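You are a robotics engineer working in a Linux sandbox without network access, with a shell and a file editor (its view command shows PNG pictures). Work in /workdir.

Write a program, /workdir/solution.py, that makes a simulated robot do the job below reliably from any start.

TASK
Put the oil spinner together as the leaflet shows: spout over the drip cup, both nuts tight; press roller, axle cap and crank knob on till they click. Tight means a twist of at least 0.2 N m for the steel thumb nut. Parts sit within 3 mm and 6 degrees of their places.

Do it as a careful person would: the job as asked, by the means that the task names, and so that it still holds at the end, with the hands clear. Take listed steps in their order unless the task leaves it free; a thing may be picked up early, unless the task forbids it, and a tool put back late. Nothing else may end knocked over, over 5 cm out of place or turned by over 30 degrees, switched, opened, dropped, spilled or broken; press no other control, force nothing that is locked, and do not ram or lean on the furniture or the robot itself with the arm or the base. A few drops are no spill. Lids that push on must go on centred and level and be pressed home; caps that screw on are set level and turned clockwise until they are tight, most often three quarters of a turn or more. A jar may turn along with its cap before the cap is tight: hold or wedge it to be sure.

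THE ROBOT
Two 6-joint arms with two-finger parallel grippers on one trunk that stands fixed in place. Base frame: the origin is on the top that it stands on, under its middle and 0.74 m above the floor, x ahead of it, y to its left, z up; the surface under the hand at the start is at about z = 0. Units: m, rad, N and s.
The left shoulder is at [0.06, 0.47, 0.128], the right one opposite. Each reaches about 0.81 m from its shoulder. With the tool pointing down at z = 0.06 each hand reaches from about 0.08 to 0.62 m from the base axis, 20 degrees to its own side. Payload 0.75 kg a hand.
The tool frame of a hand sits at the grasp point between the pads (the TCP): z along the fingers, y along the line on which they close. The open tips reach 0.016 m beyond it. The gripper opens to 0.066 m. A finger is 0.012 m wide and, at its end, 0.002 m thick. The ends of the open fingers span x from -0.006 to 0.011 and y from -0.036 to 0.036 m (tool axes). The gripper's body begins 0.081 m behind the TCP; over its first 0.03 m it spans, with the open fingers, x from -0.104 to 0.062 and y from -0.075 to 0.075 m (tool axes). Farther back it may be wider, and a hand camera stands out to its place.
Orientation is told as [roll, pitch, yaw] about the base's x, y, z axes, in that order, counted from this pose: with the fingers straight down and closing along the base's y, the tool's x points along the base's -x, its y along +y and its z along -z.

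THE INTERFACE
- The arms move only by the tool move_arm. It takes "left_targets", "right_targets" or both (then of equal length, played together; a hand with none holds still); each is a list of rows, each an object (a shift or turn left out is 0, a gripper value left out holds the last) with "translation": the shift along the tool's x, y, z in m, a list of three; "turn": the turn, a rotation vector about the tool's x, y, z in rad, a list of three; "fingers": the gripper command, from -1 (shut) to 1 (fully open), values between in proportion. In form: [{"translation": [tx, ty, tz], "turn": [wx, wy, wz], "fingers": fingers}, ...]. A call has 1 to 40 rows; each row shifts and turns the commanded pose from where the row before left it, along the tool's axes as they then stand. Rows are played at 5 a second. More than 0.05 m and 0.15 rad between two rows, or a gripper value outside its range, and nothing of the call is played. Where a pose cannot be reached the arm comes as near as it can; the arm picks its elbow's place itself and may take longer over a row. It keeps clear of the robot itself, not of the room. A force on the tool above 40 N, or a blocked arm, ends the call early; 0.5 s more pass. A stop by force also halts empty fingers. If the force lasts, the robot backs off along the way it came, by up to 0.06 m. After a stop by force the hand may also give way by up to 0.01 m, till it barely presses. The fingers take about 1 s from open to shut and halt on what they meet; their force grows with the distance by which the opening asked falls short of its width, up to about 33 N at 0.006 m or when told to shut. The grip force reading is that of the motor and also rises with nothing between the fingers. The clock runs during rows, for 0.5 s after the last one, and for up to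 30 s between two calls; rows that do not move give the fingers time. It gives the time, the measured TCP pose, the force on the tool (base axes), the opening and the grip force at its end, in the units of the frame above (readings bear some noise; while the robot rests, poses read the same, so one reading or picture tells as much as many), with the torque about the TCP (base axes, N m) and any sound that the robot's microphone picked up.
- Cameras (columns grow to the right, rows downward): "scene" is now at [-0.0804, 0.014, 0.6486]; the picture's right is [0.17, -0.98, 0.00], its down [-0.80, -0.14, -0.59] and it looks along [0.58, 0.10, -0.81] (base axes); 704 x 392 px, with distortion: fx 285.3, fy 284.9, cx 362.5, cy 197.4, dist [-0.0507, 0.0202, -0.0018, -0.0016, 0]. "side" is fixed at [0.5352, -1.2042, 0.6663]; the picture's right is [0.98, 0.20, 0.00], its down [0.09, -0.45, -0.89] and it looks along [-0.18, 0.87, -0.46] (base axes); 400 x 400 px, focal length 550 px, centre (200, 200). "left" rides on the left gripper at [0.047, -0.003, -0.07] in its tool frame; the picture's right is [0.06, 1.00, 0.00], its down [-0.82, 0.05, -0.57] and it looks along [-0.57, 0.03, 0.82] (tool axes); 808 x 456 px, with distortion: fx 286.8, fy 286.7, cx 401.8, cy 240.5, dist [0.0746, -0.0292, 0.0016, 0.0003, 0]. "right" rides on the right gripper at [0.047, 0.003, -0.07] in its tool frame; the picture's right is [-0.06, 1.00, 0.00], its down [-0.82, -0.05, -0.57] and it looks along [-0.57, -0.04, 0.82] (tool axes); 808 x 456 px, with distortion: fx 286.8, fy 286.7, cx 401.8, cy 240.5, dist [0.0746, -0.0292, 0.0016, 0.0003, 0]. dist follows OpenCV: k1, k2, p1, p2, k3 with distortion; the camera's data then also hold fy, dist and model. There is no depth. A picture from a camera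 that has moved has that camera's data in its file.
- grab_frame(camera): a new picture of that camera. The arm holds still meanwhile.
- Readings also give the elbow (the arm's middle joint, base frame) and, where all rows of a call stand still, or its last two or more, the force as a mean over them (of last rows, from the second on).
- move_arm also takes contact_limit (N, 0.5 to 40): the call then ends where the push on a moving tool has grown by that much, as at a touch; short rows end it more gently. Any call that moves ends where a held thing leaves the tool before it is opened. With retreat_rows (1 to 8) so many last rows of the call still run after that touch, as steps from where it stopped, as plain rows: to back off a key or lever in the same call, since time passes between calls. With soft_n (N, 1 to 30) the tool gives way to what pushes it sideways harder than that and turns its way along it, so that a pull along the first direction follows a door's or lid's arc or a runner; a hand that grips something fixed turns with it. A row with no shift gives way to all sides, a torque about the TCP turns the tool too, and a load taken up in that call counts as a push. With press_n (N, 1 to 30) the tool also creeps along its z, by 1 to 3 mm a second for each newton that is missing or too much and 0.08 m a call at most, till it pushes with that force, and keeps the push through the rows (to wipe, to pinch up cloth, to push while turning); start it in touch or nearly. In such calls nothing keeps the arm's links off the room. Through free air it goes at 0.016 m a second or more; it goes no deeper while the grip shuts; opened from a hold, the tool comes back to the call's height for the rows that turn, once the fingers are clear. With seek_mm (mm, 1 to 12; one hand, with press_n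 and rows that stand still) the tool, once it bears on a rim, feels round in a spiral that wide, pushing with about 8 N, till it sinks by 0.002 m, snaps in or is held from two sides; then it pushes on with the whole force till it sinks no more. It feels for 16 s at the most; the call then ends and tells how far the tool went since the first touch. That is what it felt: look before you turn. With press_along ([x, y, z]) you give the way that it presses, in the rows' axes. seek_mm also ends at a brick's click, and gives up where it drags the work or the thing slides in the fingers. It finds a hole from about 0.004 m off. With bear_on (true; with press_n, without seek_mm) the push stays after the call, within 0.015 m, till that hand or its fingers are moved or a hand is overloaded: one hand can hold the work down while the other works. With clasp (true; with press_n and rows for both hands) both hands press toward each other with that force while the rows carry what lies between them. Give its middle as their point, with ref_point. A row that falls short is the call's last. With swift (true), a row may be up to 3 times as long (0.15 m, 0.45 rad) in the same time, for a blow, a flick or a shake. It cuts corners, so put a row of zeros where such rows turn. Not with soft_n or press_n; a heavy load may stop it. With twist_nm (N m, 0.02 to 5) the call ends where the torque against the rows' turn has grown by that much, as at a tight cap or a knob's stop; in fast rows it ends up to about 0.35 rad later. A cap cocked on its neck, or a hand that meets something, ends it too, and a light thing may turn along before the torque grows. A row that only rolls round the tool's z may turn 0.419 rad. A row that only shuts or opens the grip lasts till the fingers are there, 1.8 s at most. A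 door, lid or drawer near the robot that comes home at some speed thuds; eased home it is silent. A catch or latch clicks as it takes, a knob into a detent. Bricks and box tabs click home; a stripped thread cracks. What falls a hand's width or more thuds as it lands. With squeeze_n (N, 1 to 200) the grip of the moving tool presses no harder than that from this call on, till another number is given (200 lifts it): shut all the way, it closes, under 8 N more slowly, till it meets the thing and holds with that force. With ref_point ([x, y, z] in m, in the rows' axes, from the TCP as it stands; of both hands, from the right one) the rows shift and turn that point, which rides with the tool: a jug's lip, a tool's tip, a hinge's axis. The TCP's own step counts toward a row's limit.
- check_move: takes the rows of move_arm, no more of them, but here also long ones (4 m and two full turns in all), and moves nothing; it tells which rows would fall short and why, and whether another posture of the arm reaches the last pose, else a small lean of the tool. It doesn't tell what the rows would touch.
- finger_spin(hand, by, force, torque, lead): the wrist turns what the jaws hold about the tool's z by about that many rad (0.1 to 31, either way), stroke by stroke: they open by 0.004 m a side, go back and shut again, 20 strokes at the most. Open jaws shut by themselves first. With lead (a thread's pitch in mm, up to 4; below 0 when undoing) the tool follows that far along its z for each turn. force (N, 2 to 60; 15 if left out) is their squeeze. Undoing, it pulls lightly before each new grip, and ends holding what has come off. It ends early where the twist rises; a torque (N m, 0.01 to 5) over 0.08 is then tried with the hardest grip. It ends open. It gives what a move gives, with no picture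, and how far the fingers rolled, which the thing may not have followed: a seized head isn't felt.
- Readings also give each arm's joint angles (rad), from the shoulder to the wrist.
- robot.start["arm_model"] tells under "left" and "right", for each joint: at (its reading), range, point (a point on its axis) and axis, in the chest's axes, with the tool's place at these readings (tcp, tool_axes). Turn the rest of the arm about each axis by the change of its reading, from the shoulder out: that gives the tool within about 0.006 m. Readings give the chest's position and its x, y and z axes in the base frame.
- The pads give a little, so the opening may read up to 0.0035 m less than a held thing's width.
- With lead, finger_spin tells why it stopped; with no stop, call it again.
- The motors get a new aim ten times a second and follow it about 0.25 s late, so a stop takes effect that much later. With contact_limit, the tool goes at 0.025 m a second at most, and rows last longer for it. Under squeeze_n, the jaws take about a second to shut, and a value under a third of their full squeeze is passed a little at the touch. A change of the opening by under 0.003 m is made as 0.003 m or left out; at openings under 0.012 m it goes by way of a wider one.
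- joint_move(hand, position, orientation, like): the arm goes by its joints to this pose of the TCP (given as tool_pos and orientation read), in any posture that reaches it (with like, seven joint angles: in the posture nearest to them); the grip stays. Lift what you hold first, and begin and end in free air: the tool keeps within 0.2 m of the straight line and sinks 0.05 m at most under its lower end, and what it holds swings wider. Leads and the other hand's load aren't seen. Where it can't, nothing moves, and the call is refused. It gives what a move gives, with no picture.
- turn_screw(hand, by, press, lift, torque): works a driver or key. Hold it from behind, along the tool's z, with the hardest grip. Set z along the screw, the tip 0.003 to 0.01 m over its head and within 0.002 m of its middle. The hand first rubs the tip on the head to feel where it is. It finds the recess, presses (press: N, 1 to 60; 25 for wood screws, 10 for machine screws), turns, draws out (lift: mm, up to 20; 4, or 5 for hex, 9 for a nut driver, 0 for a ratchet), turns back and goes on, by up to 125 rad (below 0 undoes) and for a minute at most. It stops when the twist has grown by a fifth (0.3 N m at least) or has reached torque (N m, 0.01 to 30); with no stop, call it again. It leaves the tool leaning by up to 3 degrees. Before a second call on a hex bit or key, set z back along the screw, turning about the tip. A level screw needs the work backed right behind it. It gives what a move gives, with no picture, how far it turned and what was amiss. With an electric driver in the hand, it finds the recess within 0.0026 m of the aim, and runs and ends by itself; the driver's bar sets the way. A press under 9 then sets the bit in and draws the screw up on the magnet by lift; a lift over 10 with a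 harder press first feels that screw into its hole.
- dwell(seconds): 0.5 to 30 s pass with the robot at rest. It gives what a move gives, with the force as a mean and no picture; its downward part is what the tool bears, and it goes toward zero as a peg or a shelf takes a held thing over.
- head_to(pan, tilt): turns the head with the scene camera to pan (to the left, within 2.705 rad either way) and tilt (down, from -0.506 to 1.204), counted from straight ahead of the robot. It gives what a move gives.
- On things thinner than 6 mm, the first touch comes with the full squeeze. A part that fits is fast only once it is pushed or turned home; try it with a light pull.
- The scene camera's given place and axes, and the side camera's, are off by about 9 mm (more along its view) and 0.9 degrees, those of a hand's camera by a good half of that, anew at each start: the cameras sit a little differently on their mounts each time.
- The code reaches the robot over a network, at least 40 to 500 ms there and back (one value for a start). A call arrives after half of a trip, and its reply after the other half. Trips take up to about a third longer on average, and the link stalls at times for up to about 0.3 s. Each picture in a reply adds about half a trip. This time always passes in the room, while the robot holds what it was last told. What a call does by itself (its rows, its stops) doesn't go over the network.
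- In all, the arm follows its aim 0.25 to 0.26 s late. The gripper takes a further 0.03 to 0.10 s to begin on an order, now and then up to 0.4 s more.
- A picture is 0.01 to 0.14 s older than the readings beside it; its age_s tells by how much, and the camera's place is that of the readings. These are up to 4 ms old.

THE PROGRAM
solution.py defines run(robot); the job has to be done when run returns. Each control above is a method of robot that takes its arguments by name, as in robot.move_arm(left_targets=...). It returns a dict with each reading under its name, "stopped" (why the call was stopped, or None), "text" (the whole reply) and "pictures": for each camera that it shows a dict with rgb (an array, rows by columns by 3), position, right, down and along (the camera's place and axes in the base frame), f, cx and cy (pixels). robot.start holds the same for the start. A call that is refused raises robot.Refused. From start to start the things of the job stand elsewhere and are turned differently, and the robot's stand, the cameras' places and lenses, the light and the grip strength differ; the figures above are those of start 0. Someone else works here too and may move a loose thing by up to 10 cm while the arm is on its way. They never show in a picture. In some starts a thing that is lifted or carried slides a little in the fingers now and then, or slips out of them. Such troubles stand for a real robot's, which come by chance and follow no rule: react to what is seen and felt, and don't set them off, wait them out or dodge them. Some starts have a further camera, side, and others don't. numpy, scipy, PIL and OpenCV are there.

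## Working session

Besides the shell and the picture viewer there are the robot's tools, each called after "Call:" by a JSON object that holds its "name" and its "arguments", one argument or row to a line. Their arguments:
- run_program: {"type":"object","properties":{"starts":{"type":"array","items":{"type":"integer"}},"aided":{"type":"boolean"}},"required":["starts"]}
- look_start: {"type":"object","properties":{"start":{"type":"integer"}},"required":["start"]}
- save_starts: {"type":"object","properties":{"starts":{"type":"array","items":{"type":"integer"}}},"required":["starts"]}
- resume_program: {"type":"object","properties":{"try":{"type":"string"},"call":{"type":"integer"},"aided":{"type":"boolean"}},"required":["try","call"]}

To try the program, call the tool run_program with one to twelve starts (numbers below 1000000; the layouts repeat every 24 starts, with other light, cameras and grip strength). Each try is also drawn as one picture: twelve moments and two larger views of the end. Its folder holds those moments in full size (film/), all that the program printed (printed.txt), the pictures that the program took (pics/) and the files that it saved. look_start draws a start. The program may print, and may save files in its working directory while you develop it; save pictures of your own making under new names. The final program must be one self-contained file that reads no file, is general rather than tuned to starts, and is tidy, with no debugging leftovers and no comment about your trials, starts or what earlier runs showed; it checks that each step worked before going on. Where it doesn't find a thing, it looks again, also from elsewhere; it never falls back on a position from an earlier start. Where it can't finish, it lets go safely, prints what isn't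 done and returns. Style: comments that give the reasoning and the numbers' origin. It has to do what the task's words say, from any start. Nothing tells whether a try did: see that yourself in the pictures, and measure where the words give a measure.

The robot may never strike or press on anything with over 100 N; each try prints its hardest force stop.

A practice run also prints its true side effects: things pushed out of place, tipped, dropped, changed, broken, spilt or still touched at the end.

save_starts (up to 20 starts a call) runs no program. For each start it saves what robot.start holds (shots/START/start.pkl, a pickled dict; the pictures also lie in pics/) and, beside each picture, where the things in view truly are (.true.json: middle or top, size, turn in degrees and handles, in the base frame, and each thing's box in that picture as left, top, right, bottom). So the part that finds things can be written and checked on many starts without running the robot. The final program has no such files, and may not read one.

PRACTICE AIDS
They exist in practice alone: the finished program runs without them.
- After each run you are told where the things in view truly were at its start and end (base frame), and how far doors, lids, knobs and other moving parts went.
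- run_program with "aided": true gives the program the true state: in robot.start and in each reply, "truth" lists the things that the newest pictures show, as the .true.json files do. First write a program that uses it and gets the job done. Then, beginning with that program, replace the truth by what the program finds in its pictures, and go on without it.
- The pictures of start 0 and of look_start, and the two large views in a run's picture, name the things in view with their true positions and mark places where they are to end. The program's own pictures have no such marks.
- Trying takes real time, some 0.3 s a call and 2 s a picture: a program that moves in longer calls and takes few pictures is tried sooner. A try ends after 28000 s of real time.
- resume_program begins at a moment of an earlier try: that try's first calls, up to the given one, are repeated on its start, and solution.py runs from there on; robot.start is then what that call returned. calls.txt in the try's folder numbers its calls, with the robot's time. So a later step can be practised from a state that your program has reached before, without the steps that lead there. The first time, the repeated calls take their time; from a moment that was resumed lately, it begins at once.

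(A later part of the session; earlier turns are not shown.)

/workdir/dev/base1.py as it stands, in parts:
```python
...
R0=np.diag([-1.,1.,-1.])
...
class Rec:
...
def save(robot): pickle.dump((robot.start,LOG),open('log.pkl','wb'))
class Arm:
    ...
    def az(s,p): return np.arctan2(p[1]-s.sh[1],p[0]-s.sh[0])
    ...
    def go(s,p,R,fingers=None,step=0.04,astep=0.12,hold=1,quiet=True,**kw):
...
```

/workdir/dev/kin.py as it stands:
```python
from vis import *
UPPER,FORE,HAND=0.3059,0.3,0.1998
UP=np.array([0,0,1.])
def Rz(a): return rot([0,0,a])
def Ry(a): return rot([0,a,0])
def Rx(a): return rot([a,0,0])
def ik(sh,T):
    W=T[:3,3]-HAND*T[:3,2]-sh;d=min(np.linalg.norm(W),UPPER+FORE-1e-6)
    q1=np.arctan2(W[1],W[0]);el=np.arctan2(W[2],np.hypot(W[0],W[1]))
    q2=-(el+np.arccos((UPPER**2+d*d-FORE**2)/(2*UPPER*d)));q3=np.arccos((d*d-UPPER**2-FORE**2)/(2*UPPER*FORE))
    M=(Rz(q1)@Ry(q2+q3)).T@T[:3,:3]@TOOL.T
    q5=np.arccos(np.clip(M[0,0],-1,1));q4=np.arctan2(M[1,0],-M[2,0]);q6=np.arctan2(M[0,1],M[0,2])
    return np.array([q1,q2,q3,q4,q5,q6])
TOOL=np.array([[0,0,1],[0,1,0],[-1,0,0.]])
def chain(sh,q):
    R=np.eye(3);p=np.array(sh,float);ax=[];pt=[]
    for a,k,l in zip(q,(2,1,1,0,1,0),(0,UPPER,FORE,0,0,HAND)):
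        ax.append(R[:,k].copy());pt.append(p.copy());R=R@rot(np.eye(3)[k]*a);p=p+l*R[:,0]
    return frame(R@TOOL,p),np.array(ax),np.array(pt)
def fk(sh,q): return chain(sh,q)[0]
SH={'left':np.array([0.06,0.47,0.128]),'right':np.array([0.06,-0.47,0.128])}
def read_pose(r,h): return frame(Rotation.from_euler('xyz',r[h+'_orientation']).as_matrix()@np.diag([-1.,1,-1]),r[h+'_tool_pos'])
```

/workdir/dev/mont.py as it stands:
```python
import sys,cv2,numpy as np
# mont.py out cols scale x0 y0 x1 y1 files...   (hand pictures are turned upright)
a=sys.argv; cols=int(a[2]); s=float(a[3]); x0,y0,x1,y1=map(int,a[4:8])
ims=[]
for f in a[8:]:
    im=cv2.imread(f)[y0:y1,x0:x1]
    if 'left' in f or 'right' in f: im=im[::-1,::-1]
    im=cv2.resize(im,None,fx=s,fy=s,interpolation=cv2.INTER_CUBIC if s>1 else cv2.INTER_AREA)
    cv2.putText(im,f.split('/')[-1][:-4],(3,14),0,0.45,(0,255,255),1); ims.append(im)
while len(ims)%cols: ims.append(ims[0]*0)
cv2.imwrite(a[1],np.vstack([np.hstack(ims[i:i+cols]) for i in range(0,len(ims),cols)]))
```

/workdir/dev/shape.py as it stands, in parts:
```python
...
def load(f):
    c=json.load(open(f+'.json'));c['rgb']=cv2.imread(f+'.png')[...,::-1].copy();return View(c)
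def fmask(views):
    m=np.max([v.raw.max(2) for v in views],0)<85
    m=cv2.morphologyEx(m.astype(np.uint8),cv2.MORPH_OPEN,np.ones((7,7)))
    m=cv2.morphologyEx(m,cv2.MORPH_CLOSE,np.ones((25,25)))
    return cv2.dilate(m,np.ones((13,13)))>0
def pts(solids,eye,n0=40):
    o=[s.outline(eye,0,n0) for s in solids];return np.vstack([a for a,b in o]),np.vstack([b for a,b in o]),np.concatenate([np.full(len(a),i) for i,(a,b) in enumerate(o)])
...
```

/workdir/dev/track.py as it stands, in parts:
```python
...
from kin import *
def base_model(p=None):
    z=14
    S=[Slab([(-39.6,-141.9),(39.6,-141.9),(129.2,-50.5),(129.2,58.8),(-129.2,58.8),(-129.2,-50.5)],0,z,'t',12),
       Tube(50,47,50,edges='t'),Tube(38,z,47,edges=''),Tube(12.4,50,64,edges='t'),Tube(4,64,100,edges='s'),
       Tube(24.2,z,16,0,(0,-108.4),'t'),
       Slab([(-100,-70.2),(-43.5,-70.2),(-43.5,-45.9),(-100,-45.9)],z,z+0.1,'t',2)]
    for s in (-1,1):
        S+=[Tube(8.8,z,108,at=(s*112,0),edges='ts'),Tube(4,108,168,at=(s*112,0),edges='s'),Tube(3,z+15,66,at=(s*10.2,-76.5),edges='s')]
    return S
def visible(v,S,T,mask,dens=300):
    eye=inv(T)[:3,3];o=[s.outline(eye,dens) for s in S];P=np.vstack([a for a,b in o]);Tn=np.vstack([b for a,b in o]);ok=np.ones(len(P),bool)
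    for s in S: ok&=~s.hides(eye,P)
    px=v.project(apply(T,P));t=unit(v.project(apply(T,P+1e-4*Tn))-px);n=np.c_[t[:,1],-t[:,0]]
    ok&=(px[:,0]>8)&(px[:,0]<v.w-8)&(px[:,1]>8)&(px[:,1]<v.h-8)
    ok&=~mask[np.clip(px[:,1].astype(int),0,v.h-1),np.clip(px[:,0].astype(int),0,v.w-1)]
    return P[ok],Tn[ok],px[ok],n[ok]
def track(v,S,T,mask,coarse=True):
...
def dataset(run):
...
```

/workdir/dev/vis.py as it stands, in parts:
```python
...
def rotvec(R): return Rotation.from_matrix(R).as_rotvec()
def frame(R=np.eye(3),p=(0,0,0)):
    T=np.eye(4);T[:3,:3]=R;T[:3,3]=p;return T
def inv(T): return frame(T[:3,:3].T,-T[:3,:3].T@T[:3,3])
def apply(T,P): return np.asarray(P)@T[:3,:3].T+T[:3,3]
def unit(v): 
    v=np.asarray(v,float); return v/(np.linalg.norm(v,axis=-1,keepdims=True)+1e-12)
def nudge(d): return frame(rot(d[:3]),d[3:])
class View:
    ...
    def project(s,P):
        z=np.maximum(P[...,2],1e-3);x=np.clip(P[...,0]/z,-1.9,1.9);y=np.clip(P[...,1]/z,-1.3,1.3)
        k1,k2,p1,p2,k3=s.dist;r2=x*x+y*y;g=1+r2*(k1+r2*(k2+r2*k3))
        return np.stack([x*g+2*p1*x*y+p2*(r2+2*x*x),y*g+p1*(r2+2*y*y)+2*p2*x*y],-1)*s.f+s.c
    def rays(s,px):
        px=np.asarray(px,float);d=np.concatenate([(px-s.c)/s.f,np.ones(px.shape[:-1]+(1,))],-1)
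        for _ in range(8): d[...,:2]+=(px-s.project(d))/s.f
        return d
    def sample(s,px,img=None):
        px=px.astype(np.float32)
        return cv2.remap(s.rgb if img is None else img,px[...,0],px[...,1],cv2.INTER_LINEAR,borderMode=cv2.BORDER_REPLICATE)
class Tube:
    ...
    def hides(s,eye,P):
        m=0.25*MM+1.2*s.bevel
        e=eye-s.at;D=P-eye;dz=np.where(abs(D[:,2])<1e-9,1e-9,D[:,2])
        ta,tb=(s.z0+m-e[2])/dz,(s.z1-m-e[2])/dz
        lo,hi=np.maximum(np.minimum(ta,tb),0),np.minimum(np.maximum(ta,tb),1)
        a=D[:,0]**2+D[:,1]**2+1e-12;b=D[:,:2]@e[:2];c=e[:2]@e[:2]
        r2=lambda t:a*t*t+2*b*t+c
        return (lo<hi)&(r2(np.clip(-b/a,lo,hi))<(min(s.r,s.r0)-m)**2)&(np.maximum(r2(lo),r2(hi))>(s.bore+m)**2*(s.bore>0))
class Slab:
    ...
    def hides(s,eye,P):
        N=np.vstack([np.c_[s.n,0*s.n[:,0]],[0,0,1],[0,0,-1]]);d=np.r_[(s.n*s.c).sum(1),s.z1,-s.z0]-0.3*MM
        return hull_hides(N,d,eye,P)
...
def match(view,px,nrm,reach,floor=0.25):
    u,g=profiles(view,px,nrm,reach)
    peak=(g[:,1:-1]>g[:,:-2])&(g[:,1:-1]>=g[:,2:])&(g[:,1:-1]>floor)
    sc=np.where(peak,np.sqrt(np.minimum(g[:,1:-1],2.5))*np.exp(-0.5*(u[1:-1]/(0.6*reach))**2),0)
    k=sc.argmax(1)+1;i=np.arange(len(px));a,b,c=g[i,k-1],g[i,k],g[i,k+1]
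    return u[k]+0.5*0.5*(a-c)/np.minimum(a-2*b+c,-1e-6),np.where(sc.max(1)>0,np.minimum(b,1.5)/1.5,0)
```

```bash
cd /workdir/dev; cat >> shape.py <<'EOF'
def fit_shape2(views,Ts,build,par,fixed=(),masks=None,reaches=(4,3,3,2,2),n0=40,prior=10.0,Tprior=(0.05,0.02),post=None,quiet=False):
    names=[k for k in par if k not in fixed];par=dict(par);p0=dict(par);Ts=list(Ts);K=len(names)
    for reach in reaches:
        S=build(par);Sd=[build({**par,k:par[k]+0.05}) for k in names];data=[];blocks=[]
        for j,(v,T) in enumerate(zip(views,Ts)):
            eye=inv(T)[:3,3];P,Tn,idx=pts(S,eye,n0);ok=np.ones(len(P),bool)
            for s in S: ok&=~s.hides(eye,P)
            px=v.project(apply(T,P));t=unit(v.project(apply(T,P+1e-4*Tn))-px);n=np.c_[t[:,1],-t[:,0]]
            ok&=(px[:,0]>8)&(px[:,0]<v.w-8)&(px[:,1]>8)&(px[:,1]<v.h-8)
            if masks is not None: ok&=~masks[j][np.clip(px[:,1].astype(int),0,v.h-1),np.clip(px[:,0].astype(int),0,v.w-1)]
            d,w=match(v,px,n,reach);ok&=w>0
            data.append((ok,px+d[:,None]*n,n,w,idx,px,d))
            Jp=np.stack([((v.project(apply(T@nudge(e*1e-5),P))-px)*n).sum(1)/1e-5 for e in np.eye(6)],1)[ok]
            Js=np.stack([((v.project(apply(T,pts(s,eye,n0)[0]))-px)*n).sum(1)/0.05 for s in Sd],1)[ok]
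            blocks.append([Jp,Js,d[ok],w[ok],np.zeros(6)])
        xs=np.zeros(K);Pp=np.diag(1/np.repeat(Tprior,3)**2) if len(Tprior)==2 else np.diag(1/np.array(Tprior)**2)
        for it in range(6):
            H=np.eye(K)/prior**2;g=np.array([p0[k]-par[k] for k in names])/prior**2;st=[]
            for Jp,Js,d,w,xp in blocks:
                r=d-Jp@xp-Js@xs;W=w/(1+(r/(0.17*reach))**2)
                A=np.linalg.inv(Jp.T@(W[:,None]*Jp)+Pp);Bm=Jp.T@(W[:,None]*Js);a=Jp.T@(W*d)
                H+=Js.T@(W[:,None]*Js)-Bm.T@A@Bm;g+=Js.T@(W*d)-Bm.T@A@a;st.append((A,Bm,a))
            xs=np.linalg.solve(H,g)
            for b,(A,Bm,a) in zip(blocks,st): b[4]=A@(a-Bm@xs)
        for i,k in enumerate(names): par[k]+=xs[i]
        Ts=[T@nudge(b[4]) for T,b in zip(Ts,blocks)]
    r=np.concatenate([d-Jp@xp-Js@xs for Jp,Js,d,w,xp in blocks])
    if not quiet: print('mad',np.median(abs(r)).round(3),{k:round(float(v),2) for k,v in par.items()})
    return par,Ts,data
EOF
cat > fitbase2.py <<'EOF'
from track import *
views=[];Ts=[];masks=[]
for run in ('../runs/005_start0','../runs/005_start4','../runs/005_start5'):
    st,out,mount,B=dataset(run);res=pickle.load(open(run+'/cal.pkl','rb'))[0]
    for h in SH:
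        o=[d for d in out if d['h']==h][3:];m=fmask([d['v'] for d in o]);R=[d for d in res if d['h']==h]
        for d,r in list(zip(o,R))[::2]: views.append(d['v']);Ts.append(r['T']);masks.append(m)
def build(p):
    z=p['z']
    S=[Slab([(-p['w0'],p['y0']),(p['w0'],p['y0']),(p['w1'],p['y1']),(p['w1'],p['y2']),(-p['w1'],p['y2']),(-p['w1'],p['y1'])],p['zb'],p['zt'],'tb',12),
       Tube(p['pr'],p['pz']-3,p['pz'],edges='t'),Tube(p['nr'],z,p['pz']-3,edges='s'),
       Tube(p['cr'],p['pz'],p['cz'],edges='t'),Tube(p['r'],p['cz'],p['pinz'],edges='st',bevel=0.5),
       Tube(p['rr'],z,p['rz'],p['ri'],(0,p['ry']),'ti'),
       Slab([(p['lx0'],p['ly0']),(p['lx1'],p['ly0']),(p['lx1'],p['ly1']),(p['lx0'],p['ly1'])],z,z+0.1,'t',2)]
    for s in (-1,1):
        S+=[Tube(p['qr'],z,p['qz'],at=(s*p['qx'],0),edges='ts'),Tube(p['sr'],p['qz'],p['sz'],at=(s*p['qx'],0),edges='st',bevel=0.5),Tube(p['fr'],z+15,p['fz'],at=(s*p['fx'],p['fy']),edges='st',bevel=0.5)]
    return S
par=dict(z=14,zb=1,zt=13.5,w0=39.6,y0=-141.9,w1=129.2,y1=-50.5,y2=58.8,pr=50,pz=50,nr=44,cr=12.4,cz=64,r=4,pinz=102,rr=27,rz=18,ri=24,ry=-108.4,lx0=-100,lx1=-43.5,ly0=-70.2,ly1=-45.9,qr=8.8,qz=108,qx=112,sr=4,sz=168,fr=3,fz=67,fx=10.2,fy=-76.5)
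par,Ts,data=fit_shape2(views,Ts,build,par,fixed=('z','qx'),masks=masks,reaches=(4,3,3,2,2,2))
EOF
time python3 fitbase2.py; cd ../runs/005_start0/pics; ls | grep png | head -12 | tr '\n' ' '; python3 ../../../dev/mont.py /tmp/a.png 2 0.8 0 0 808 456 $(ls 0*_left.png | sed -n 2,3p)
```

```text
mad 0.229 {'z': 14.0, 'zb': 2.89, 'zt': 12.55, 'w0': 39.95, 'y0': -141.81, 'w1': 129.63, 'y1': -50.06, 'y2': 59.66, 'pr': 50.02, 'pz': 49.51, 'nr': 42.38, 'cr': 12.5, 'cz': 63.38, 'r': 4.13, 'pinz': 100.95, 'rr': 24.18, 'rz': 15.91, 'ri': 24.18, 'ry': -108.36, 'lx0': -100.43, 'lx1': -43.69, 'ly0': -70.38, 'ly1': -45.73, 'qr': 8.53, 'qz': 107.21, 'qx': 112.0, 'sr': 3.88, 'sz': 168.68, 'fr': 3.11, 'fz': 64.89, 'fx': 10.18, 'fy': -76.77}
000_left.png 000_right.png 000_scene.png 000_side.png 005_left.png 007_left.png 010_left.png 012_left.png 015_left.png 017_left.png 020_left.png 022_left.png 
real	0m55.603s
user	0m50.056s
sys	0m5.698s
```

View /tmp/a.png

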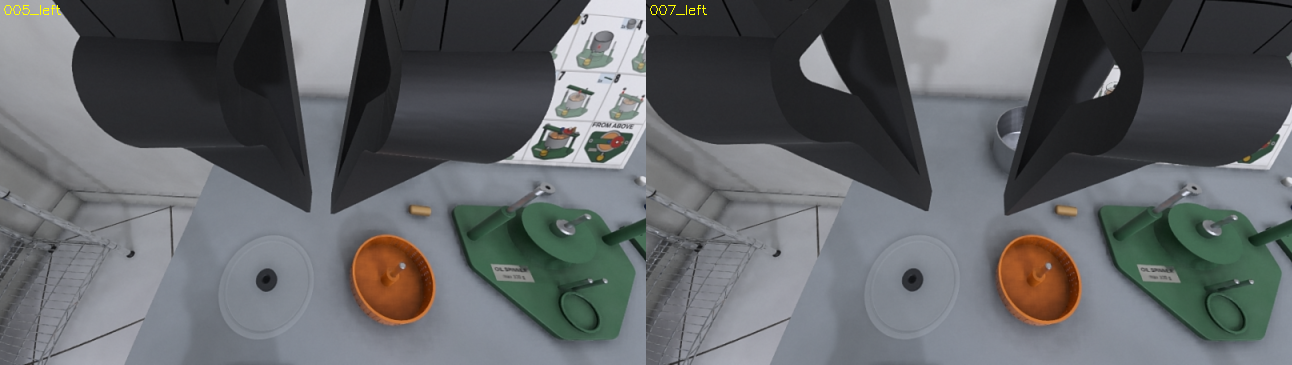

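```bash
cd /workdir/dev; python3 - <<'EOF'
import re
s=open('track.py').read()
a=s.index('def base_model');b=s.index('def visible')
s=s[:a]+'''def base_model(p=None):
    z=14
    S=[Slab([(-40,-141.8),(40,-141.8),(129.6,-50),(129.6,59.7),(-129.6,59.7),(-129.6,-50)],0,12.6,'t',12),
       Tube(50,47,49.5,edges='t'),Tube(42,z,47,edges=''),Tube(12.5,49.5,63.4,edges='t'),Tube(4,63.4,101,edges='s'),
       Tube(24.2,z,15.9,0,(0,-108.4),'t'),
       Slab([(-100.4,-70.4),(-43.7,-70.4),(-43.7,-45.7),(-100.4,-45.7)],z,z+0.1,'t',2)]
    for s in (-1,1):
        S+=[Tube(8.5,z,107.2,at=(s*112,0),edges='ts'),Tube(3.9,107.2,168,at=(s*112,0),edges='s'),Tube(3.1,z+15,65,at=(s*10.2,-76.8),edges='s')]
    return S
'''+s[b:]
open('track.py','w').write(s)
EOF
cat > fing.py <<'EOF'
from track import *
from armfit2 import calib
np.set_printoptions(linewidth=200,suppress=True,precision=2)
H=[]
for run in ('../runs/005_start0','../runs/005_start4','../runs/005_start5'):
    st,out,mount,B=dataset(run);res=pickle.load(open(run+'/cal.pkl','rb'))[0];S=base_model()
    for h in SH:
        o=[d for d in out if d['h']==h];m=fmask([d['v'] for d in o[3:]]);R=[d for d in res if d['h']==h]
        for d,r in zip(o[3:],R): r['T']=track(d['v'],S,r['T'],m,False)[0]
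        x=calib(R,h,mount[h],B)
        H.append(dict(h=h,pics=[(d['v'],d['last'][h+'_grip_width']) for d in o[:3]+o[5:20:5]],M=mount[h]@nudge(x[6:12]),M0=mount[h],x=x))
    pickle.dump((res,mount,B),open(run+'/cal.pkl','wb'))
pickle.dump(H,open('/tmp/H.pkl','wb'))
d=H[0];v,w=d['pics'][2];print([w for v,w in d['pics']])
for n,px,sg in (('B',(312,235),1),('A',(307,261),1),('C',(232,0),1),('D',(130,205),1),('B',(496,243),-1),('A',(497,271),-1),('C',(596,0),-1),('D',(670,222),-1)):
    r=d['M'][:3,:3]@v.rays(np.array([807,455])-np.array(px));c=d['M'][:3,3];y=sg*(w/2+(0.015 if n=='D' else 0));print(n,(c+r*(y-c[1])/r[1])*1000)
EOF
cat > armfit2.py <<'EOF'
from track import *
def calib(D,h,mount,B):
    for d in D: d['q_']=ik(SH[h],d['read']@inv(mount))
    def r(x):
        out=[]
        for d in D:
            C=fk(SH[h],d['q_']+x[:6])@mount@nudge(x[6:12]);Bb=B@frame(Rz(x[12]),x[13:16])
            E=inv(C)@Bb@inv(d['T']);out+=list(rotvec(E[:3,:3])/0.002)+list(E[:3,3]/0.0005)
        return np.r_[out,x[:6]/0.1,x[6:9]/0.02,x[9:12]/0.01,x[12]/0.005,x[13:15]/0.0005,x[15]/0.003]
    s=least_squares(r,np.zeros(16),loss='soft_l1');e=s.fun[:6*len(D)].reshape(-1,6)
    print(h,'rms',np.degrees(e[:,:3].std(0)*0.002),e[:,3:].std(0)*.5,'off',np.degrees(s.x[:6]),'mnt',np.degrees(s.x[6:9]),s.x[9:12]*1e3,'base',np.degrees(s.x[12]).round(2),s.x[13:]*1e3)
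    return s.x
EOF
python3 fing.py
```

```text
left rms [0.09 0.08 0.09] [0.45 0.81 1.14] off [-0.52  0.17 -0.36  0.71 -0.45  0.14] mnt [-0.17 -0.28 -0.18] [-0.41 -0.6  -7.34] base -0.53 [0.16 0.22 1.02]
right rms [0.07 0.04 0.04] [0.37 0.55 0.45] off [-0.18  0.14  0.18  0.8  -0.36 -2.91] mnt [-0.09 -0.13 -0.21] [-0.88  4.56  5.08] base -0.13 [-0.87  0.28 -0.  ]
left rms [0.12 0.07 0.08] [0.43 0.84 0.69] off [ 0.21  0.28 -0.23 -2.8  -1.14  0.91] mnt [0.35 0.35 0.25] [ 3.09 -1.8  -4.96] base -0.56 [ 6.69  0.51 -0.7 ]
right rms [0.06 0.05 0.06] [0.42 0.61 0.5 ] off [-0.15  0.1  -0.4   2.04 -0.7  -0.2 ] mnt [-0.16 -0.21 -0.17] [1.18 4.81 3.32] base 0.34 [-3.02  0.33  1.6 ]
left rms [0.05 0.05 0.06] [0.27 0.65 0.31] off [-0.52  0.28  0.04  1.9   0.17  2.45] mnt [-0.01  0.16  0.27] [-3.2  -2.8  -7.67] base -0.06 [-0.2   0.23  0.61]
right rms [0.05 0.08 0.04] [0.61 0.87 0.38] off [-0.09 -0.11 -0.37  0.25  0.63 -4.15] mnt [-0.    0.03 -0.12] [-1.81  0.45 -1.48] base -0.23 [-0.05  1.3   2.53]
[0.009, 0.033, 0.0659, 0.0659, 0.0659, 0.0659]
B [ 1.   32.95 13.03]
A [10.17 32.95 15.27]
C [-10.45  32.95 -53.31]
D [ 23.4   47.95 -32.87]
B [ -0.14 -32.95  13.62]
A [  9.15 -32.95  16.82]
C [ -9.54 -32.95 -55.22]
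D [ 21.19 -47.95 -33.04]
```

```bash
cd /workdir/dev; cat > fing2.py <<'EOF'
from track import *
np.set_printoptions(linewidth=200,suppress=True,precision=2)
H=pickle.load(open('/tmp/H.pkl','rb'))
def lines(p,w):
    A,B,C,D,A2,B2=p.reshape(-1,3)*MM;P=[];T=[]
    for sg in (1,-1):
        for a,b,lo,hi,n in ((A2,B2,0.2,0.8,8),(B,C,0.06,0.8,20),(A,D,0.08,0.8,20)):
            a=(a+[0,w/2,0])*[1,sg,1];b=(b+[0,w/2,0])*[1,sg,1];u=np.linspace(lo,hi,n)[:,None];P.append(a+u*(b-a));T.append(np.tile(unit(b-a),(n,1)))
    return np.vstack(P),np.vstack(T)
p=np.array([[9.6,1,16],[0.5,0,13.3],[-10,0,-54],[22,15,-33],[9.6,0,16],[0.5,0,13.3]]).ravel().astype(float);p0=p.copy()
# coarse roll about the tool's z from the open picture
Ms=[]
for d in H:
    best=[]
    v,w=d['pics'][2];P,T=lines(p,w);L=v.rgb.mean(2)
    for a in np.radians(np.arange(-3,3.1,0.5)):
      for dy in np.arange(-4,4.1,1):
        for dx in np.arange(-4,4.1,1):
          M=frame(Rz(a),[dx*MM,dy*MM,0])@d['M'];px=v.project(apply(inv(M),P));t=unit(v.project(apply(inv(M),P+1e-4*T))-px);n=np.c_[t[:,1],-t[:,0]]
          best.append((abs(v.sample((px+2*n)[None],L)-v.sample((px-2*n)[None],L)).clip(0,40).mean(),np.degrees(a),dx,dy,M))
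    b=max(best,key=lambda b:b[0]);print(b[:4]);Ms.append(b[4])
for reach in (8,6,5,4,3,2,2):
    data=[]
    for d,M in zip(H,Ms):
        for v,w in d['pics']:
            P,T=lines(p,w);px=v.project(apply(inv(M),P));t=unit(v.project(apply(inv(M),P+1e-4*T))-px);n=np.c_[t[:,1],-t[:,0]]
            e,wt=match(v,px,n,reach,0.8);data.append((px+e[:,None]*n,n,wt))
    def res(x):
        r=[];k=0
        for j,(d,M) in enumerate(zip(H,Ms)):
            M=M@nudge(x[18+6*j:][:6]*1e-3)
            for v,w in d['pics']:
                m,n,wt=data[k];k+=1;r.append(((v.project(apply(inv(M),lines(x[:18],w)[0]))-m)*n).sum(1)*wt)
            E=M@inv(d['M']);E0=M@inv(d['M0']);r.append(np.r_[rotvec(E[:3,:3])/[0.003,0.003,0.1],E[:3,3]/0.0005,rotvec(E0[:3,:3])/0.01])
        r.append((x[:18]-p0)/10);r.append([x[4]*1,x[7]*1])
        return np.concatenate(r)
    s=least_squares(res,np.r_[p,np.zeros(36)],loss='soft_l1',f_scale=0.3,max_nfev=6);p=s.x[:18];Ms=[M@nudge(s.x[18+6*j:][:6]*1e-3) for j,M in enumerate(Ms)]
print(np.median(abs(s.fun)));print(p.reshape(-1,3))
for d,M in zip(H,Ms):
    E=M@inv(d['M']);E0=inv(d['M0'])@M;print(d['h'],'vs arm fit',np.degrees(rotvec(E[:3,:3])),E[:3,3]*1e3,'vs nominal',np.degrees(rotvec(E0[:3,:3])),(M[:3,3]-d['M0'][:3,3])*1e3)
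ims=[]
for v,w in H[1]['pics'][:3]:
    im=cv2.resize(v.raw[...,::-1],None,fx=2,fy=2,interpolation=cv2.INTER_CUBIC)
    for q in v.project(apply(inv(Ms[1]),lines(p,w)[0])): cv2.circle(im,tuple(((q+.5)*2-.5).round().astype(int)),1,(0,255,255),-1)
    ims.append(im[300:800,500:1100][::-1,::-1])
cv2.imwrite('/tmp/a.png',np.hstack(ims))
EOF
time python3 fing2.py
```

```text
(np.float32(36.1076), np.float64(-0.5), np.float64(0.0), np.float64(-1.0))
(np.float32(26.377234), np.float64(0.0), np.float64(3.0), np.float64(1.0))
(np.float32(34.125263), np.float64(0.0), np.float64(2.0), np.float64(0.0))
(np.float32(29.439257), np.float64(2.0), np.float64(3.0), np.float64(0.0))
(np.float32(36.65382), np.float64(-0.5), np.float64(2.0), np.float64(1.0))
(np.float32(35.94956), np.float64(1.0), np.float64(3.0), np.float64(0.0))
0.0978100437967454
[[  6.73  -1.45  21.71]
 [ -2.2    0.07  13.25]
 [-25.91   6.73 -51.81]
 [ 17.46  22.45 -32.08]
 [ 11.34   0.03  14.82]
 [  1.33  -0.05  14.73]]
left vs arm fit [-0.08 -0.03  0.12] [-1.97 -0.75 -0.34] vs nominal [-0.21 -0.29 -0.04] [ 2.76 -1.44 -5.97]
right vs arm fit [0.06 0.   0.42] [0.25 0.82 0.15] vs nominal [-0.09 -0.41  0.1 ] [-6.34 -0.1   1.68]
left vs arm fit [-0.03  0.1   0.42] [ 0.07  0.64 -0.33] vs nominal [0.44 0.15 0.61] [ 4.47  3.79 -3.43]
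right vs arm fit [0.13 0.1  0.03] [-0.4  -0.45  0.14] vs nominal [-0.06 -0.33 -0.23] [-6.44  0.56  0.02]
left vs arm fit [-0.05 -0.02 -0.44] [ 0.01  0.83 -0.16] vs nominal [-0.03  0.46 -0.06] [ 6.47 -3.26 -4.8 ]
right vs arm fit [ 0.34 -0.08  0.41] [ 0.8  -0.43  0.69] vs nominal [-0.1  -0.48  0.02] [ 1.49 -1.44 -0.71]
real	0m25.980s
user	0m26.812s
sys	0m1.395s
```

View /tmp/a.png

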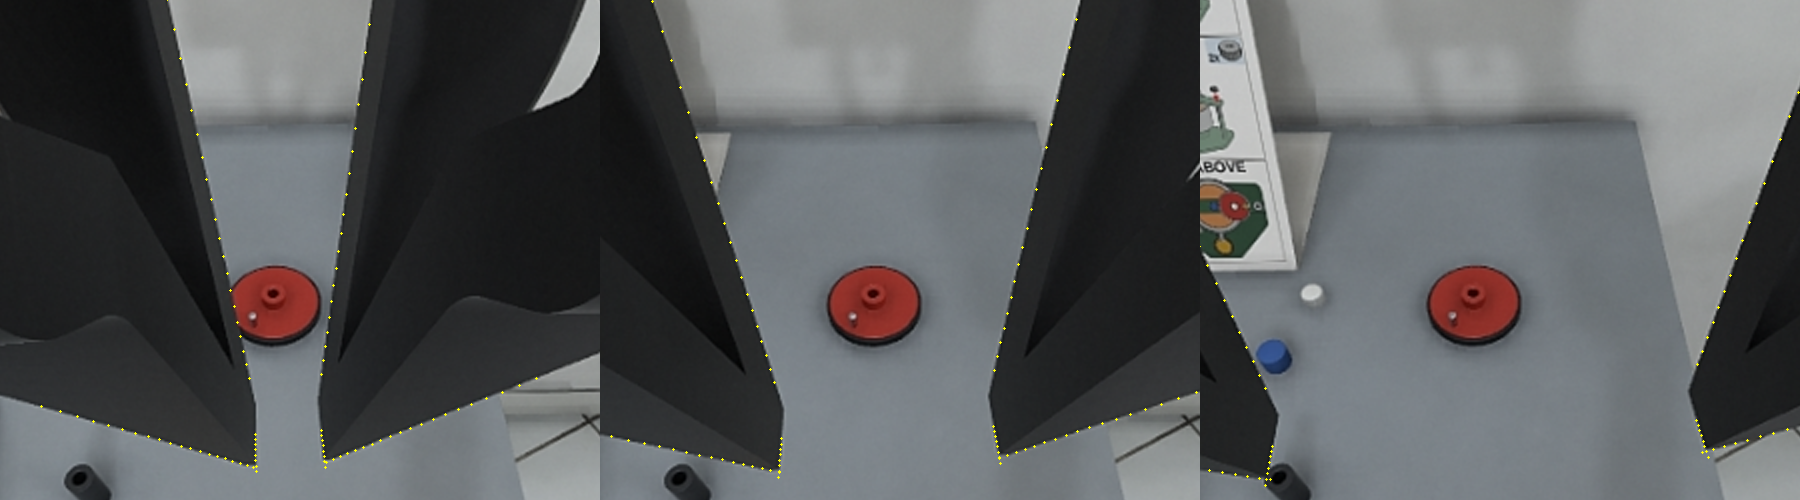

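```bash
cd /workdir
(cat dev/vis.py; sed 1d dev/kin.py; sed -e '/^def R[zy]/d' dev/base1.py; cat <<'EOF'
def run(robot):
    robot=Rec(robot)
    A=Arm(robot,'right');L=Arm(robot,'left')
    L.go([0.25,0.4,0.3],R0)
    for p,tilt in (([0.3,-0.05,0.22],0.0),([0.3,-0.38,0.10],0.0)):
        R=pose(A.az(p),tilt);A.go([p[0],p[1],0.25],R);A.go(p,R,hold=3)
        q0=ik(SH['right'],frame(R,p))
        for k in list(range(0,7))+list(range(6,-7,-1))+list(range(-6,1)):
            T=fk(SH['right'],q0+np.radians(0.4)*k*np.array([0.5,1,-1,0.6,0.6,0.6]));A.go(T[:3,3],T[:3,:3],hold=0)
        for k in range(3): A.go(A.p,A.R,hold=5)
    p=np.array([0.3,-0.43,0.04]);R=pose(A.az(p));A.go(p,R,fingers=-1,hold=5,quiet=False)
    def show(r): print('\n'.join(l for l in r['text'].split('\n') if not l.startswith(('left','chest','head','right_el','right joints','right_joint'))).replace('\n',' | '))
    show(A.go(p-[0,0,0.04],R,step=0.004,contact_limit=4))
    show(robot.dwell(seconds=1))
    show(robot.move_arm(right_targets=[{}]*10,press_n=15))
    show(robot.dwell(seconds=1))
    show(robot.move_arm(right_targets=[{'translation':[0,0,-0.01]}]*3))
    save(robot)
EOF
) > solution.py
```

```text
(no output)
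```

Call:
{"name": "run_program", "arguments": {
  "starts": [0],
  "aided": true
}}

```text
start 0: the program ran to its end; ended at 74 s after 71 calls; force stops 1, the hardest at 48 N; side effects: none; picture: runs/006_start0/film.png
truly, at the start (base frame, m): spinner base middle [0.325, 0.033, 0.084], turned -88.0 degrees; drip cup middle [0.214, -0.328, 0.014], turned -37.0 degrees; bearing bush middle [0.085, -0.231, 0.005], turned 82.0 degrees; spinner drum middle [0.56, 0.294, 0.04], turned 95.0 degrees; spinner basket middle [0.282, 0.298, 0.048], turned -85.0 degrees; spinner lid middle [0.269, 0.484, 0.011], turned 159.0 degrees; spacer sleeve middle [0.13, -0.085, 0.02], turned -131.0 degrees; spacer sleeve middle [0.336, -0.258, 0.02], turned 61.0 degrees; bridge bar middle [0.279, -0.173, 0.021], turned -169.0 degrees; hand wheel middle [0.496, -0.377, 0.013], turned 146.0 degrees; steel thumb nut middle [0.109, -0.173, 0.007], turned -112.0 degrees; steel thumb nut middle [0.472, -0.028, 0.007], turned -40.0 degrees; drive roller middle [0.445, -0.221, 0.009], turned -32.0 degrees; axle cap middle [0.507, -0.239, 0.007], turned 174.0 degrees; crank knob middle [0.407, 0.225, 0.009], turned 86.0 degrees; oil spinner leaflet middle [0.634, -0.01, 0.133], turned -90.0 degrees
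truly, at the end (base frame, m): spinner base middle [0.325, 0.033, 0.084], turned -88.0 degrees; drip cup middle [0.214, -0.328, 0.014], turned -37.0 degrees; bearing bush middle [0.085, -0.231, 0.005], turned 82.0 degrees; spinner drum middle [0.56, 0.294, 0.04], turned 95.0 degrees; spinner basket middle [0.282, 0.298, 0.048], turned -85.0 degrees; spinner lid middle [0.269, 0.484, 0.011], turned 159.0 degrees; spacer sleeve middle [0.13, -0.085, 0.02], turned -131.0 degrees; spacer sleeve middle [0.336, -0.258, 0.02], turned 61.0 degrees; bridge bar middle [0.279, -0.173, 0.021], turned -169.0 degrees; hand wheel middle [0.496, -0.377, 0.013], turned 146.0 degrees; steel thumb nut middle [0.109, -0.173, 0.007], turned -112.0 degrees; steel thumb nut middle [0.472, -0.028, 0.007], turned -40.0 degrees; drive roller middle [0.445, -0.221, 0.009], turned -32.0 degrees; axle cap middle [0.507, -0.239, 0.007], turned 174.0 degrees; crank knob middle [0.407, 0.225, 0.009], turned 86.0 degrees
right cmd [ 0.3  -0.43  0.04] err [1.7 2.1 2.6] aerr [ 0.54 -0.78  0.22] F [0.9, 1.0, 6.3] stop None t 66.2
right cmd [ 0.3  -0.43  0.  ] err [ 3.6  1.7 16.4] aerr [ 0.45 -0.97  0.22] F [-4.6, -1.2, -0.7] stop stopped in row 9 (right hand): the force on the tool changed by as much as was asked; the commanded pose now lies on the row's line, as far along as the tool got t 68.7
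time_s: 68.7 | right_tool_pos: [0.3036, -0.4283, 0.0164] | right_orientation: [0.005, -0.018, 0.169] | right_contact_force: [-4.6, -1.2, -0.7] | right_wrist_torque: [0.0, -0.28, 0.0] | right_grip_width: 0.0 | right_finger_force: 26.1 | stopped in row 9 (right hand): the force on the tool changed by as much as was asked; the commanded pose now lies on the row's line, as far along as the tool got
time_s: 70.3 | right_tool_pos: [0.3037, -0.4283, 0.0166] | right_orientation: [0.005, -0.018, 0.169] | right_contact_force: [-3.4, -0.7, -0.9] | right_mean force: [-3.88, -0.8, -0.96] | right_wrist_torque: [0.02, -0.25, -0.02] | right_grip_width: 0.0 | right_finger_force: 25.8
time_s: 71.5 | right_tool_pos: [0.304, -0.4271, 0.0165] | right_orientation: [0.007, -0.021, 0.17] | right_contact_force: [-4.8, -0.6, -1.0] | right_mean force: [-7.59, -0.76, 14.85] | right_wrist_torque: [0.04, -0.13, -0.04] | right_grip_width: 0.0 | right_finger_force: 0.0 | stops so far: 1, the hardest at 48 N | stopped in row 4 (right hand): the force on the tool passed its limit at 48 N (the readings are from after the stop); the commanded pose is now the measured one
time_s: 73.1 | right_tool_pos: [0.3042, -0.4272, 0.0165] | right_orientation: [0.007, -0.021, 0.17] | right_contact_force: [-4.2, 0.6, -0.7] | right_mean force: [-4.02, 0.48, -0.11] | right_wrist_torque: [0.11, -0.19, -0.09] | right_grip_width: 0.0 | right_finger_force: 0.1 | stops so far: 1, the hardest at 48 N
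time_s: 74.3 | right_tool_pos: [0.2978, -0.4283, 0.039] | right_orientation: [0.007, 0.005, 0.171] | right_contact_force: [-1.0, 0.9, -9.6] | right_wrist_torque: [0.1, -0.27, -0.02] | right_grip_width: 0.0 | right_finger_force: 0.0 | stops so far: 1, the hardest at 48 N
```

```bash
cd /workdir/dev; cat > hyst.py <<'EOF'
from track import *
np.set_printoptions(linewidth=200,suppress=True,precision=2)
st,LOG=pickle.load(open('../runs/006_start0/log.pkl','rb'));k=0
for n,kw,r in LOG:
    if n=='cmd' and kw=='right':
        q=ik(SH[kw],read_pose(last,kw));qc=ik(SH[kw],frame(r[1],r[0]));T,ax,pt=chain(SH[kw],q)
        tau=np.array([a@(np.cross(T[:3,3]-p,last['right_contact_force'])+last['right_wrist_torque']) for a,p in zip(ax,pt)])
        k+=1
        if k==2 or k==34: q0=qc
        if k>=2 and (k<34 or k%3==0): print(k,np.degrees(qc-q0)[:2],np.degrees(q-q0),np.degrees(qc-q),tau)
    else: last=r if n=='move_arm' else last
EOF
python3 hyst.py
```

```text
2 [0. 0.] [-0.04  2.03 -0.52 -0.23  0.21  0.07] [ 0.04 -2.03  0.52  0.23 -0.21 -0.07] [ 0.48 -1.17 -5.73  0.1  -4.71  0.  ]
3 [0. 0.] [-0.05  2.01 -0.51 -0.23  0.22  0.06] [ 0.05 -2.01  0.51  0.23 -0.22 -0.06] [ 0.02 -1.51 -5.67 -0.02 -4.5  -0.  ]
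4 [0.2 0.4] [ 0.1   1.94 -0.39 -0.23  0.17  0.21] [ 0.1  -1.54 -0.01  0.47  0.07  0.03] [-0.18  0.26 -2.53 -0.19 -2.73 -0.04]
5 [0.4 0.8] [ 0.32  1.8  -0.24  0.13  0.22  0.5 ] [ 0.08 -1.   -0.56  0.35  0.26 -0.02] [ 0.04  1.73  0.94 -0.09 -0.28  0.  ]
6 [0.6 1.2] [ 0.52  1.92 -0.76  0.31  0.67  0.61] [ 0.08 -0.72 -0.44  0.41  0.05  0.11] [-0.36  3.25  4.31 -0.19  2.1  -0.01]
7 [0.8 1.6] [ 0.78  1.9  -1.22  0.55  0.92  0.92] [ 0.02 -0.3  -0.38  0.41  0.04  0.04] [ 0.24  2.56  4.05 -0.01  2.32  0.02]
8 [1. 2.] [ 0.8   1.91 -1.4   0.95  0.97  1.01] [ 0.2   0.09 -0.6   0.25  0.23  0.19] [ 0.36  2.25  5.09  0.    3.52 -0.05]
9 [1.2 2.4] [ 1.14  1.89 -1.73  0.96  1.13  1.35] [ 0.06  0.51 -0.67  0.48  0.31  0.09] [ 0.37  2.3   5.3   0.02  3.75 -0.  ]
10 [1.2 2.4] [ 1.18  1.93 -1.81  0.96  1.18  1.4 ] [ 0.02  0.47 -0.59  0.48  0.26  0.04] [ 0.26  1.06  3.15 -0.03  2.45 -0.02]
11 [1. 2.] [ 1.18  1.98 -1.9   0.97  1.4   1.46] [-0.18  0.02 -0.1   0.23 -0.2  -0.26] [-0.05  2.76  5.8  -0.14  3.91  0.02]
12 [0.8 1.6] [ 0.99  1.91 -1.88  0.96  1.32  1.21] [-0.19 -0.31  0.28  0.   -0.36 -0.25] [0.24 0.94 2.4  0.18 1.92 0.  ]
13 [0.6 1.2] [ 0.92  1.9  -1.83  0.54  1.01  1.06] [-0.32 -0.7   0.63  0.18 -0.29 -0.34] [ 0.46 -2.04 -3.13  0.28 -1.74 -0.02]
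14 [0.4 0.8] [ 0.53  1.89 -1.66  0.54  0.96  0.67] [-0.13 -1.09  0.86 -0.06 -0.48 -0.19] [ 0.17 -1.9  -4.    0.2  -2.76 -0.  ]
15 [0.2 0.4] [ 0.45  1.98 -1.16  0.13  0.78  0.51] [-0.25 -1.58  0.76  0.11 -0.54 -0.27] [-0.03 -1.46 -5.05  0.08 -3.9   0.03]
16 [0. 0.] [ 0.22  1.95 -0.88  0.12  0.53  0.28] [-0.22 -1.95  0.88 -0.12 -0.53 -0.28] [ 0.02 -1.7  -4.98  0.08 -3.74 -0.01]
17 [-0.2 -0.4] [-0.08  1.7  -0.23 -0.    0.14 -0.04] [-0.12 -2.1   0.63 -0.24 -0.38 -0.2 ] [ 0.01 -1.42 -6.02  0.1  -4.84  0.03]
18 [-0.4 -0.8] [-0.08  0.95  0.72 -0.64 -0.58 -0.02] [-0.32 -1.75  0.08  0.16  0.1  -0.46] [ 0.06 -1.65 -6.17  0.07 -4.8   0.01]
19 [-0.6 -1.2] [-0.39  0.54  1.1  -0.7  -0.72 -0.34] [-0.21 -1.74  0.1  -0.02  0.   -0.38] [ 0.17 -1.74 -6.1   0.14 -4.68  0.03]
20 [-0.8 -1.6] [-0.55  0.39  1.06 -0.88 -0.66 -0.65] [-0.25 -1.99  0.54 -0.08 -0.3  -0.31] [ 0.06 -1.76 -6.01  0.08 -4.59  0.04]
21 [-1. -2.] [-0.79  0.06  1.31 -0.99 -0.81 -0.9 ] [-0.21 -2.06  0.69 -0.21 -0.39 -0.3 ] [ 0.34 -1.35 -5.95  0.19 -4.76 -0.01]
22 [-1.2 -2.4] [-0.84 -0.66  2.05 -1.51 -1.3  -1.02] [-0.36 -1.74  0.35  0.07 -0.14 -0.42] [-0.05 -1.3  -5.65 -0.   -4.44 -0.01]
23 [-1.2 -2.4] [-0.85 -0.7   2.13 -1.51 -1.33 -1.03] [-0.35 -1.7   0.27  0.07 -0.11 -0.41] [ 0.51 -1.3  -5.67  0.26 -4.44 -0.02]
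24 [-1. -2.] [-0.84 -0.71  2.12 -1.51 -1.32 -1.02] [-0.16 -1.29 -0.12  0.31  0.12 -0.18] [-0.14  2.25  1.53 -0.12  0.01  0.07]
25 [-0.8 -1.6] [-0.73 -0.73  1.65 -1.45 -0.77 -0.98] [-0.07 -0.87 -0.05  0.49 -0.19  0.02] [ 0.1   3.    4.34 -0.    2.19 -0.  ]
26 [-0.6 -1.2] [-0.62 -0.68  1.41 -0.98 -0.85 -0.84] [ 0.02 -0.52 -0.21  0.26  0.13  0.12] [-0.11  1.72  1.83 -0.08  0.71 -0.02]
27 [-0.4 -0.8] [-0.43 -0.69  1.03 -0.7  -0.46 -0.67] [ 0.03 -0.11 -0.23  0.22 -0.02  0.19] [0.26 2.23 5.05 0.06 3.36 0.01]
28 [-0.2 -0.4] [-0.27 -0.7   0.87 -0.52 -0.29 -0.49] [ 0.07  0.3  -0.47  0.28  0.05  0.25] [-0.42  2.32  5.52 -0.23  3.78 -0.01]
29 [0. 0.] [ 0.01 -0.72  0.85 -0.52 -0.36 -0.21] [-0.01  0.72 -0.85  0.52  0.36  0.21] [-0.49  1.93  5.24 -0.32  3.83  0.01]
30 [0. 0.] [ 0.04 -0.63  0.67 -0.52 -0.28 -0.18] [-0.04  0.63 -0.67  0.52  0.28  0.18] [-0.42  1.64  4.64 -0.25  3.53  0.04]
31 [0. 0.] [ 0.02 -0.63  0.66 -0.46 -0.32 -0.19] [-0.02  0.63 -0.66  0.46  0.32  0.19] [-0.29  1.68  4.44 -0.18  3.31 -0.02]
32 [0. 0.] [ 0.04 -0.58  0.55 -0.46 -0.27 -0.17] [-0.04  0.58 -0.55  0.46  0.27  0.17] [ 0.03  1.25  3.61 -0.06  2.76  0.02]
33 [-39.7  -46.02] [-40.04 -45.2   51.9    0.29  -6.41  -0.34] [ 0.35 -0.82  0.19 -0.29  0.34  0.34] [ 0.18  0.03 -3.42  0.1  -2.45  0.04]
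36 [0.2 0.4] [-0.09 -0.23 -0.52  0.32  0.07 -0.36] [ 0.29  0.63  0.12 -0.08  0.17  0.6 ] [-0.14 -1.11 -1.01 -0.18  0.38 -0.03]
39 [0.8 1.6] [ 0.44  1.03 -0.98  1.23  0.74  0.58] [ 0.36  0.57 -0.62 -0.27  0.22  0.38] [-0.09  1.12  4.61 -0.27  1.94 -0.05]
42 [1.2 2.4] [ 0.64  1.95 -1.94  1.94  1.21  0.66] [ 0.56  0.45 -0.46 -0.5   0.23  0.78] [-0.04  1.04  4.29 -0.2   1.82 -0.04]
45 [0.6 1.2] [ 0.34  1.94 -1.7   1.54  0.83  0.23] [ 0.26 -0.74  0.5  -0.82 -0.11  0.49] [ 0.19 -0.27 -3.74  0.36 -1.94  0.06]
48 [-0.  0.] [-0.37  1.11 -0.55  0.89  0.25 -0.6 ] [ 0.37 -1.11  0.55 -0.89 -0.25  0.6 ] [ 0.04 -0.25 -3.99  0.21 -2.16  0.06]
51 [-0.6 -1.2] [-0.75 -0.25  0.78  0.   -0.64 -1.11] [ 0.15 -0.95  0.42 -0.72 -0.08  0.39] [ 0.06 -0.31 -4.02  0.24 -2.26  0.1 ]
54 [-1.2 -2.4] [-1.55 -1.4   2.07 -0.56 -1.26 -2.04] [ 0.35 -1.    0.33 -0.88 -0.18  0.6 ] [ 0.22 -0.49 -4.48  0.27 -2.31  0.09]
57 [-0.8 -1.6] [-1.02 -1.39  2.11 -0.56 -1.3  -1.52] [ 0.22 -0.21 -0.51 -0.4   0.34  0.56] [-0.24  1.01  1.07 -0.06 -0.12  0.02]
60 [-0.2 -0.4] [-0.37 -1.02  1.07  0.01 -0.68 -0.62] [ 0.17  0.62 -0.67 -0.25  0.44  0.38] [-0.26  0.88  4.22 -0.32  2.02 -0.06]
63 [-0.  0.] [-0.35 -0.46  0.38  0.58 -0.2  -0.68] [ 0.35  0.46 -0.38 -0.58  0.2   0.68] [ 0.06  0.43  2.51 -0.04  1.4  -0.01]
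66 [-11.09  11.79] [-11.08   8.86  10.62   0.43 -20.51  -0.51] [-0.02  2.93  1.11 -0.43 -3.02  0.51] [-0.1   0.43  1.84 -0.09  0.67 -0.  ]
```

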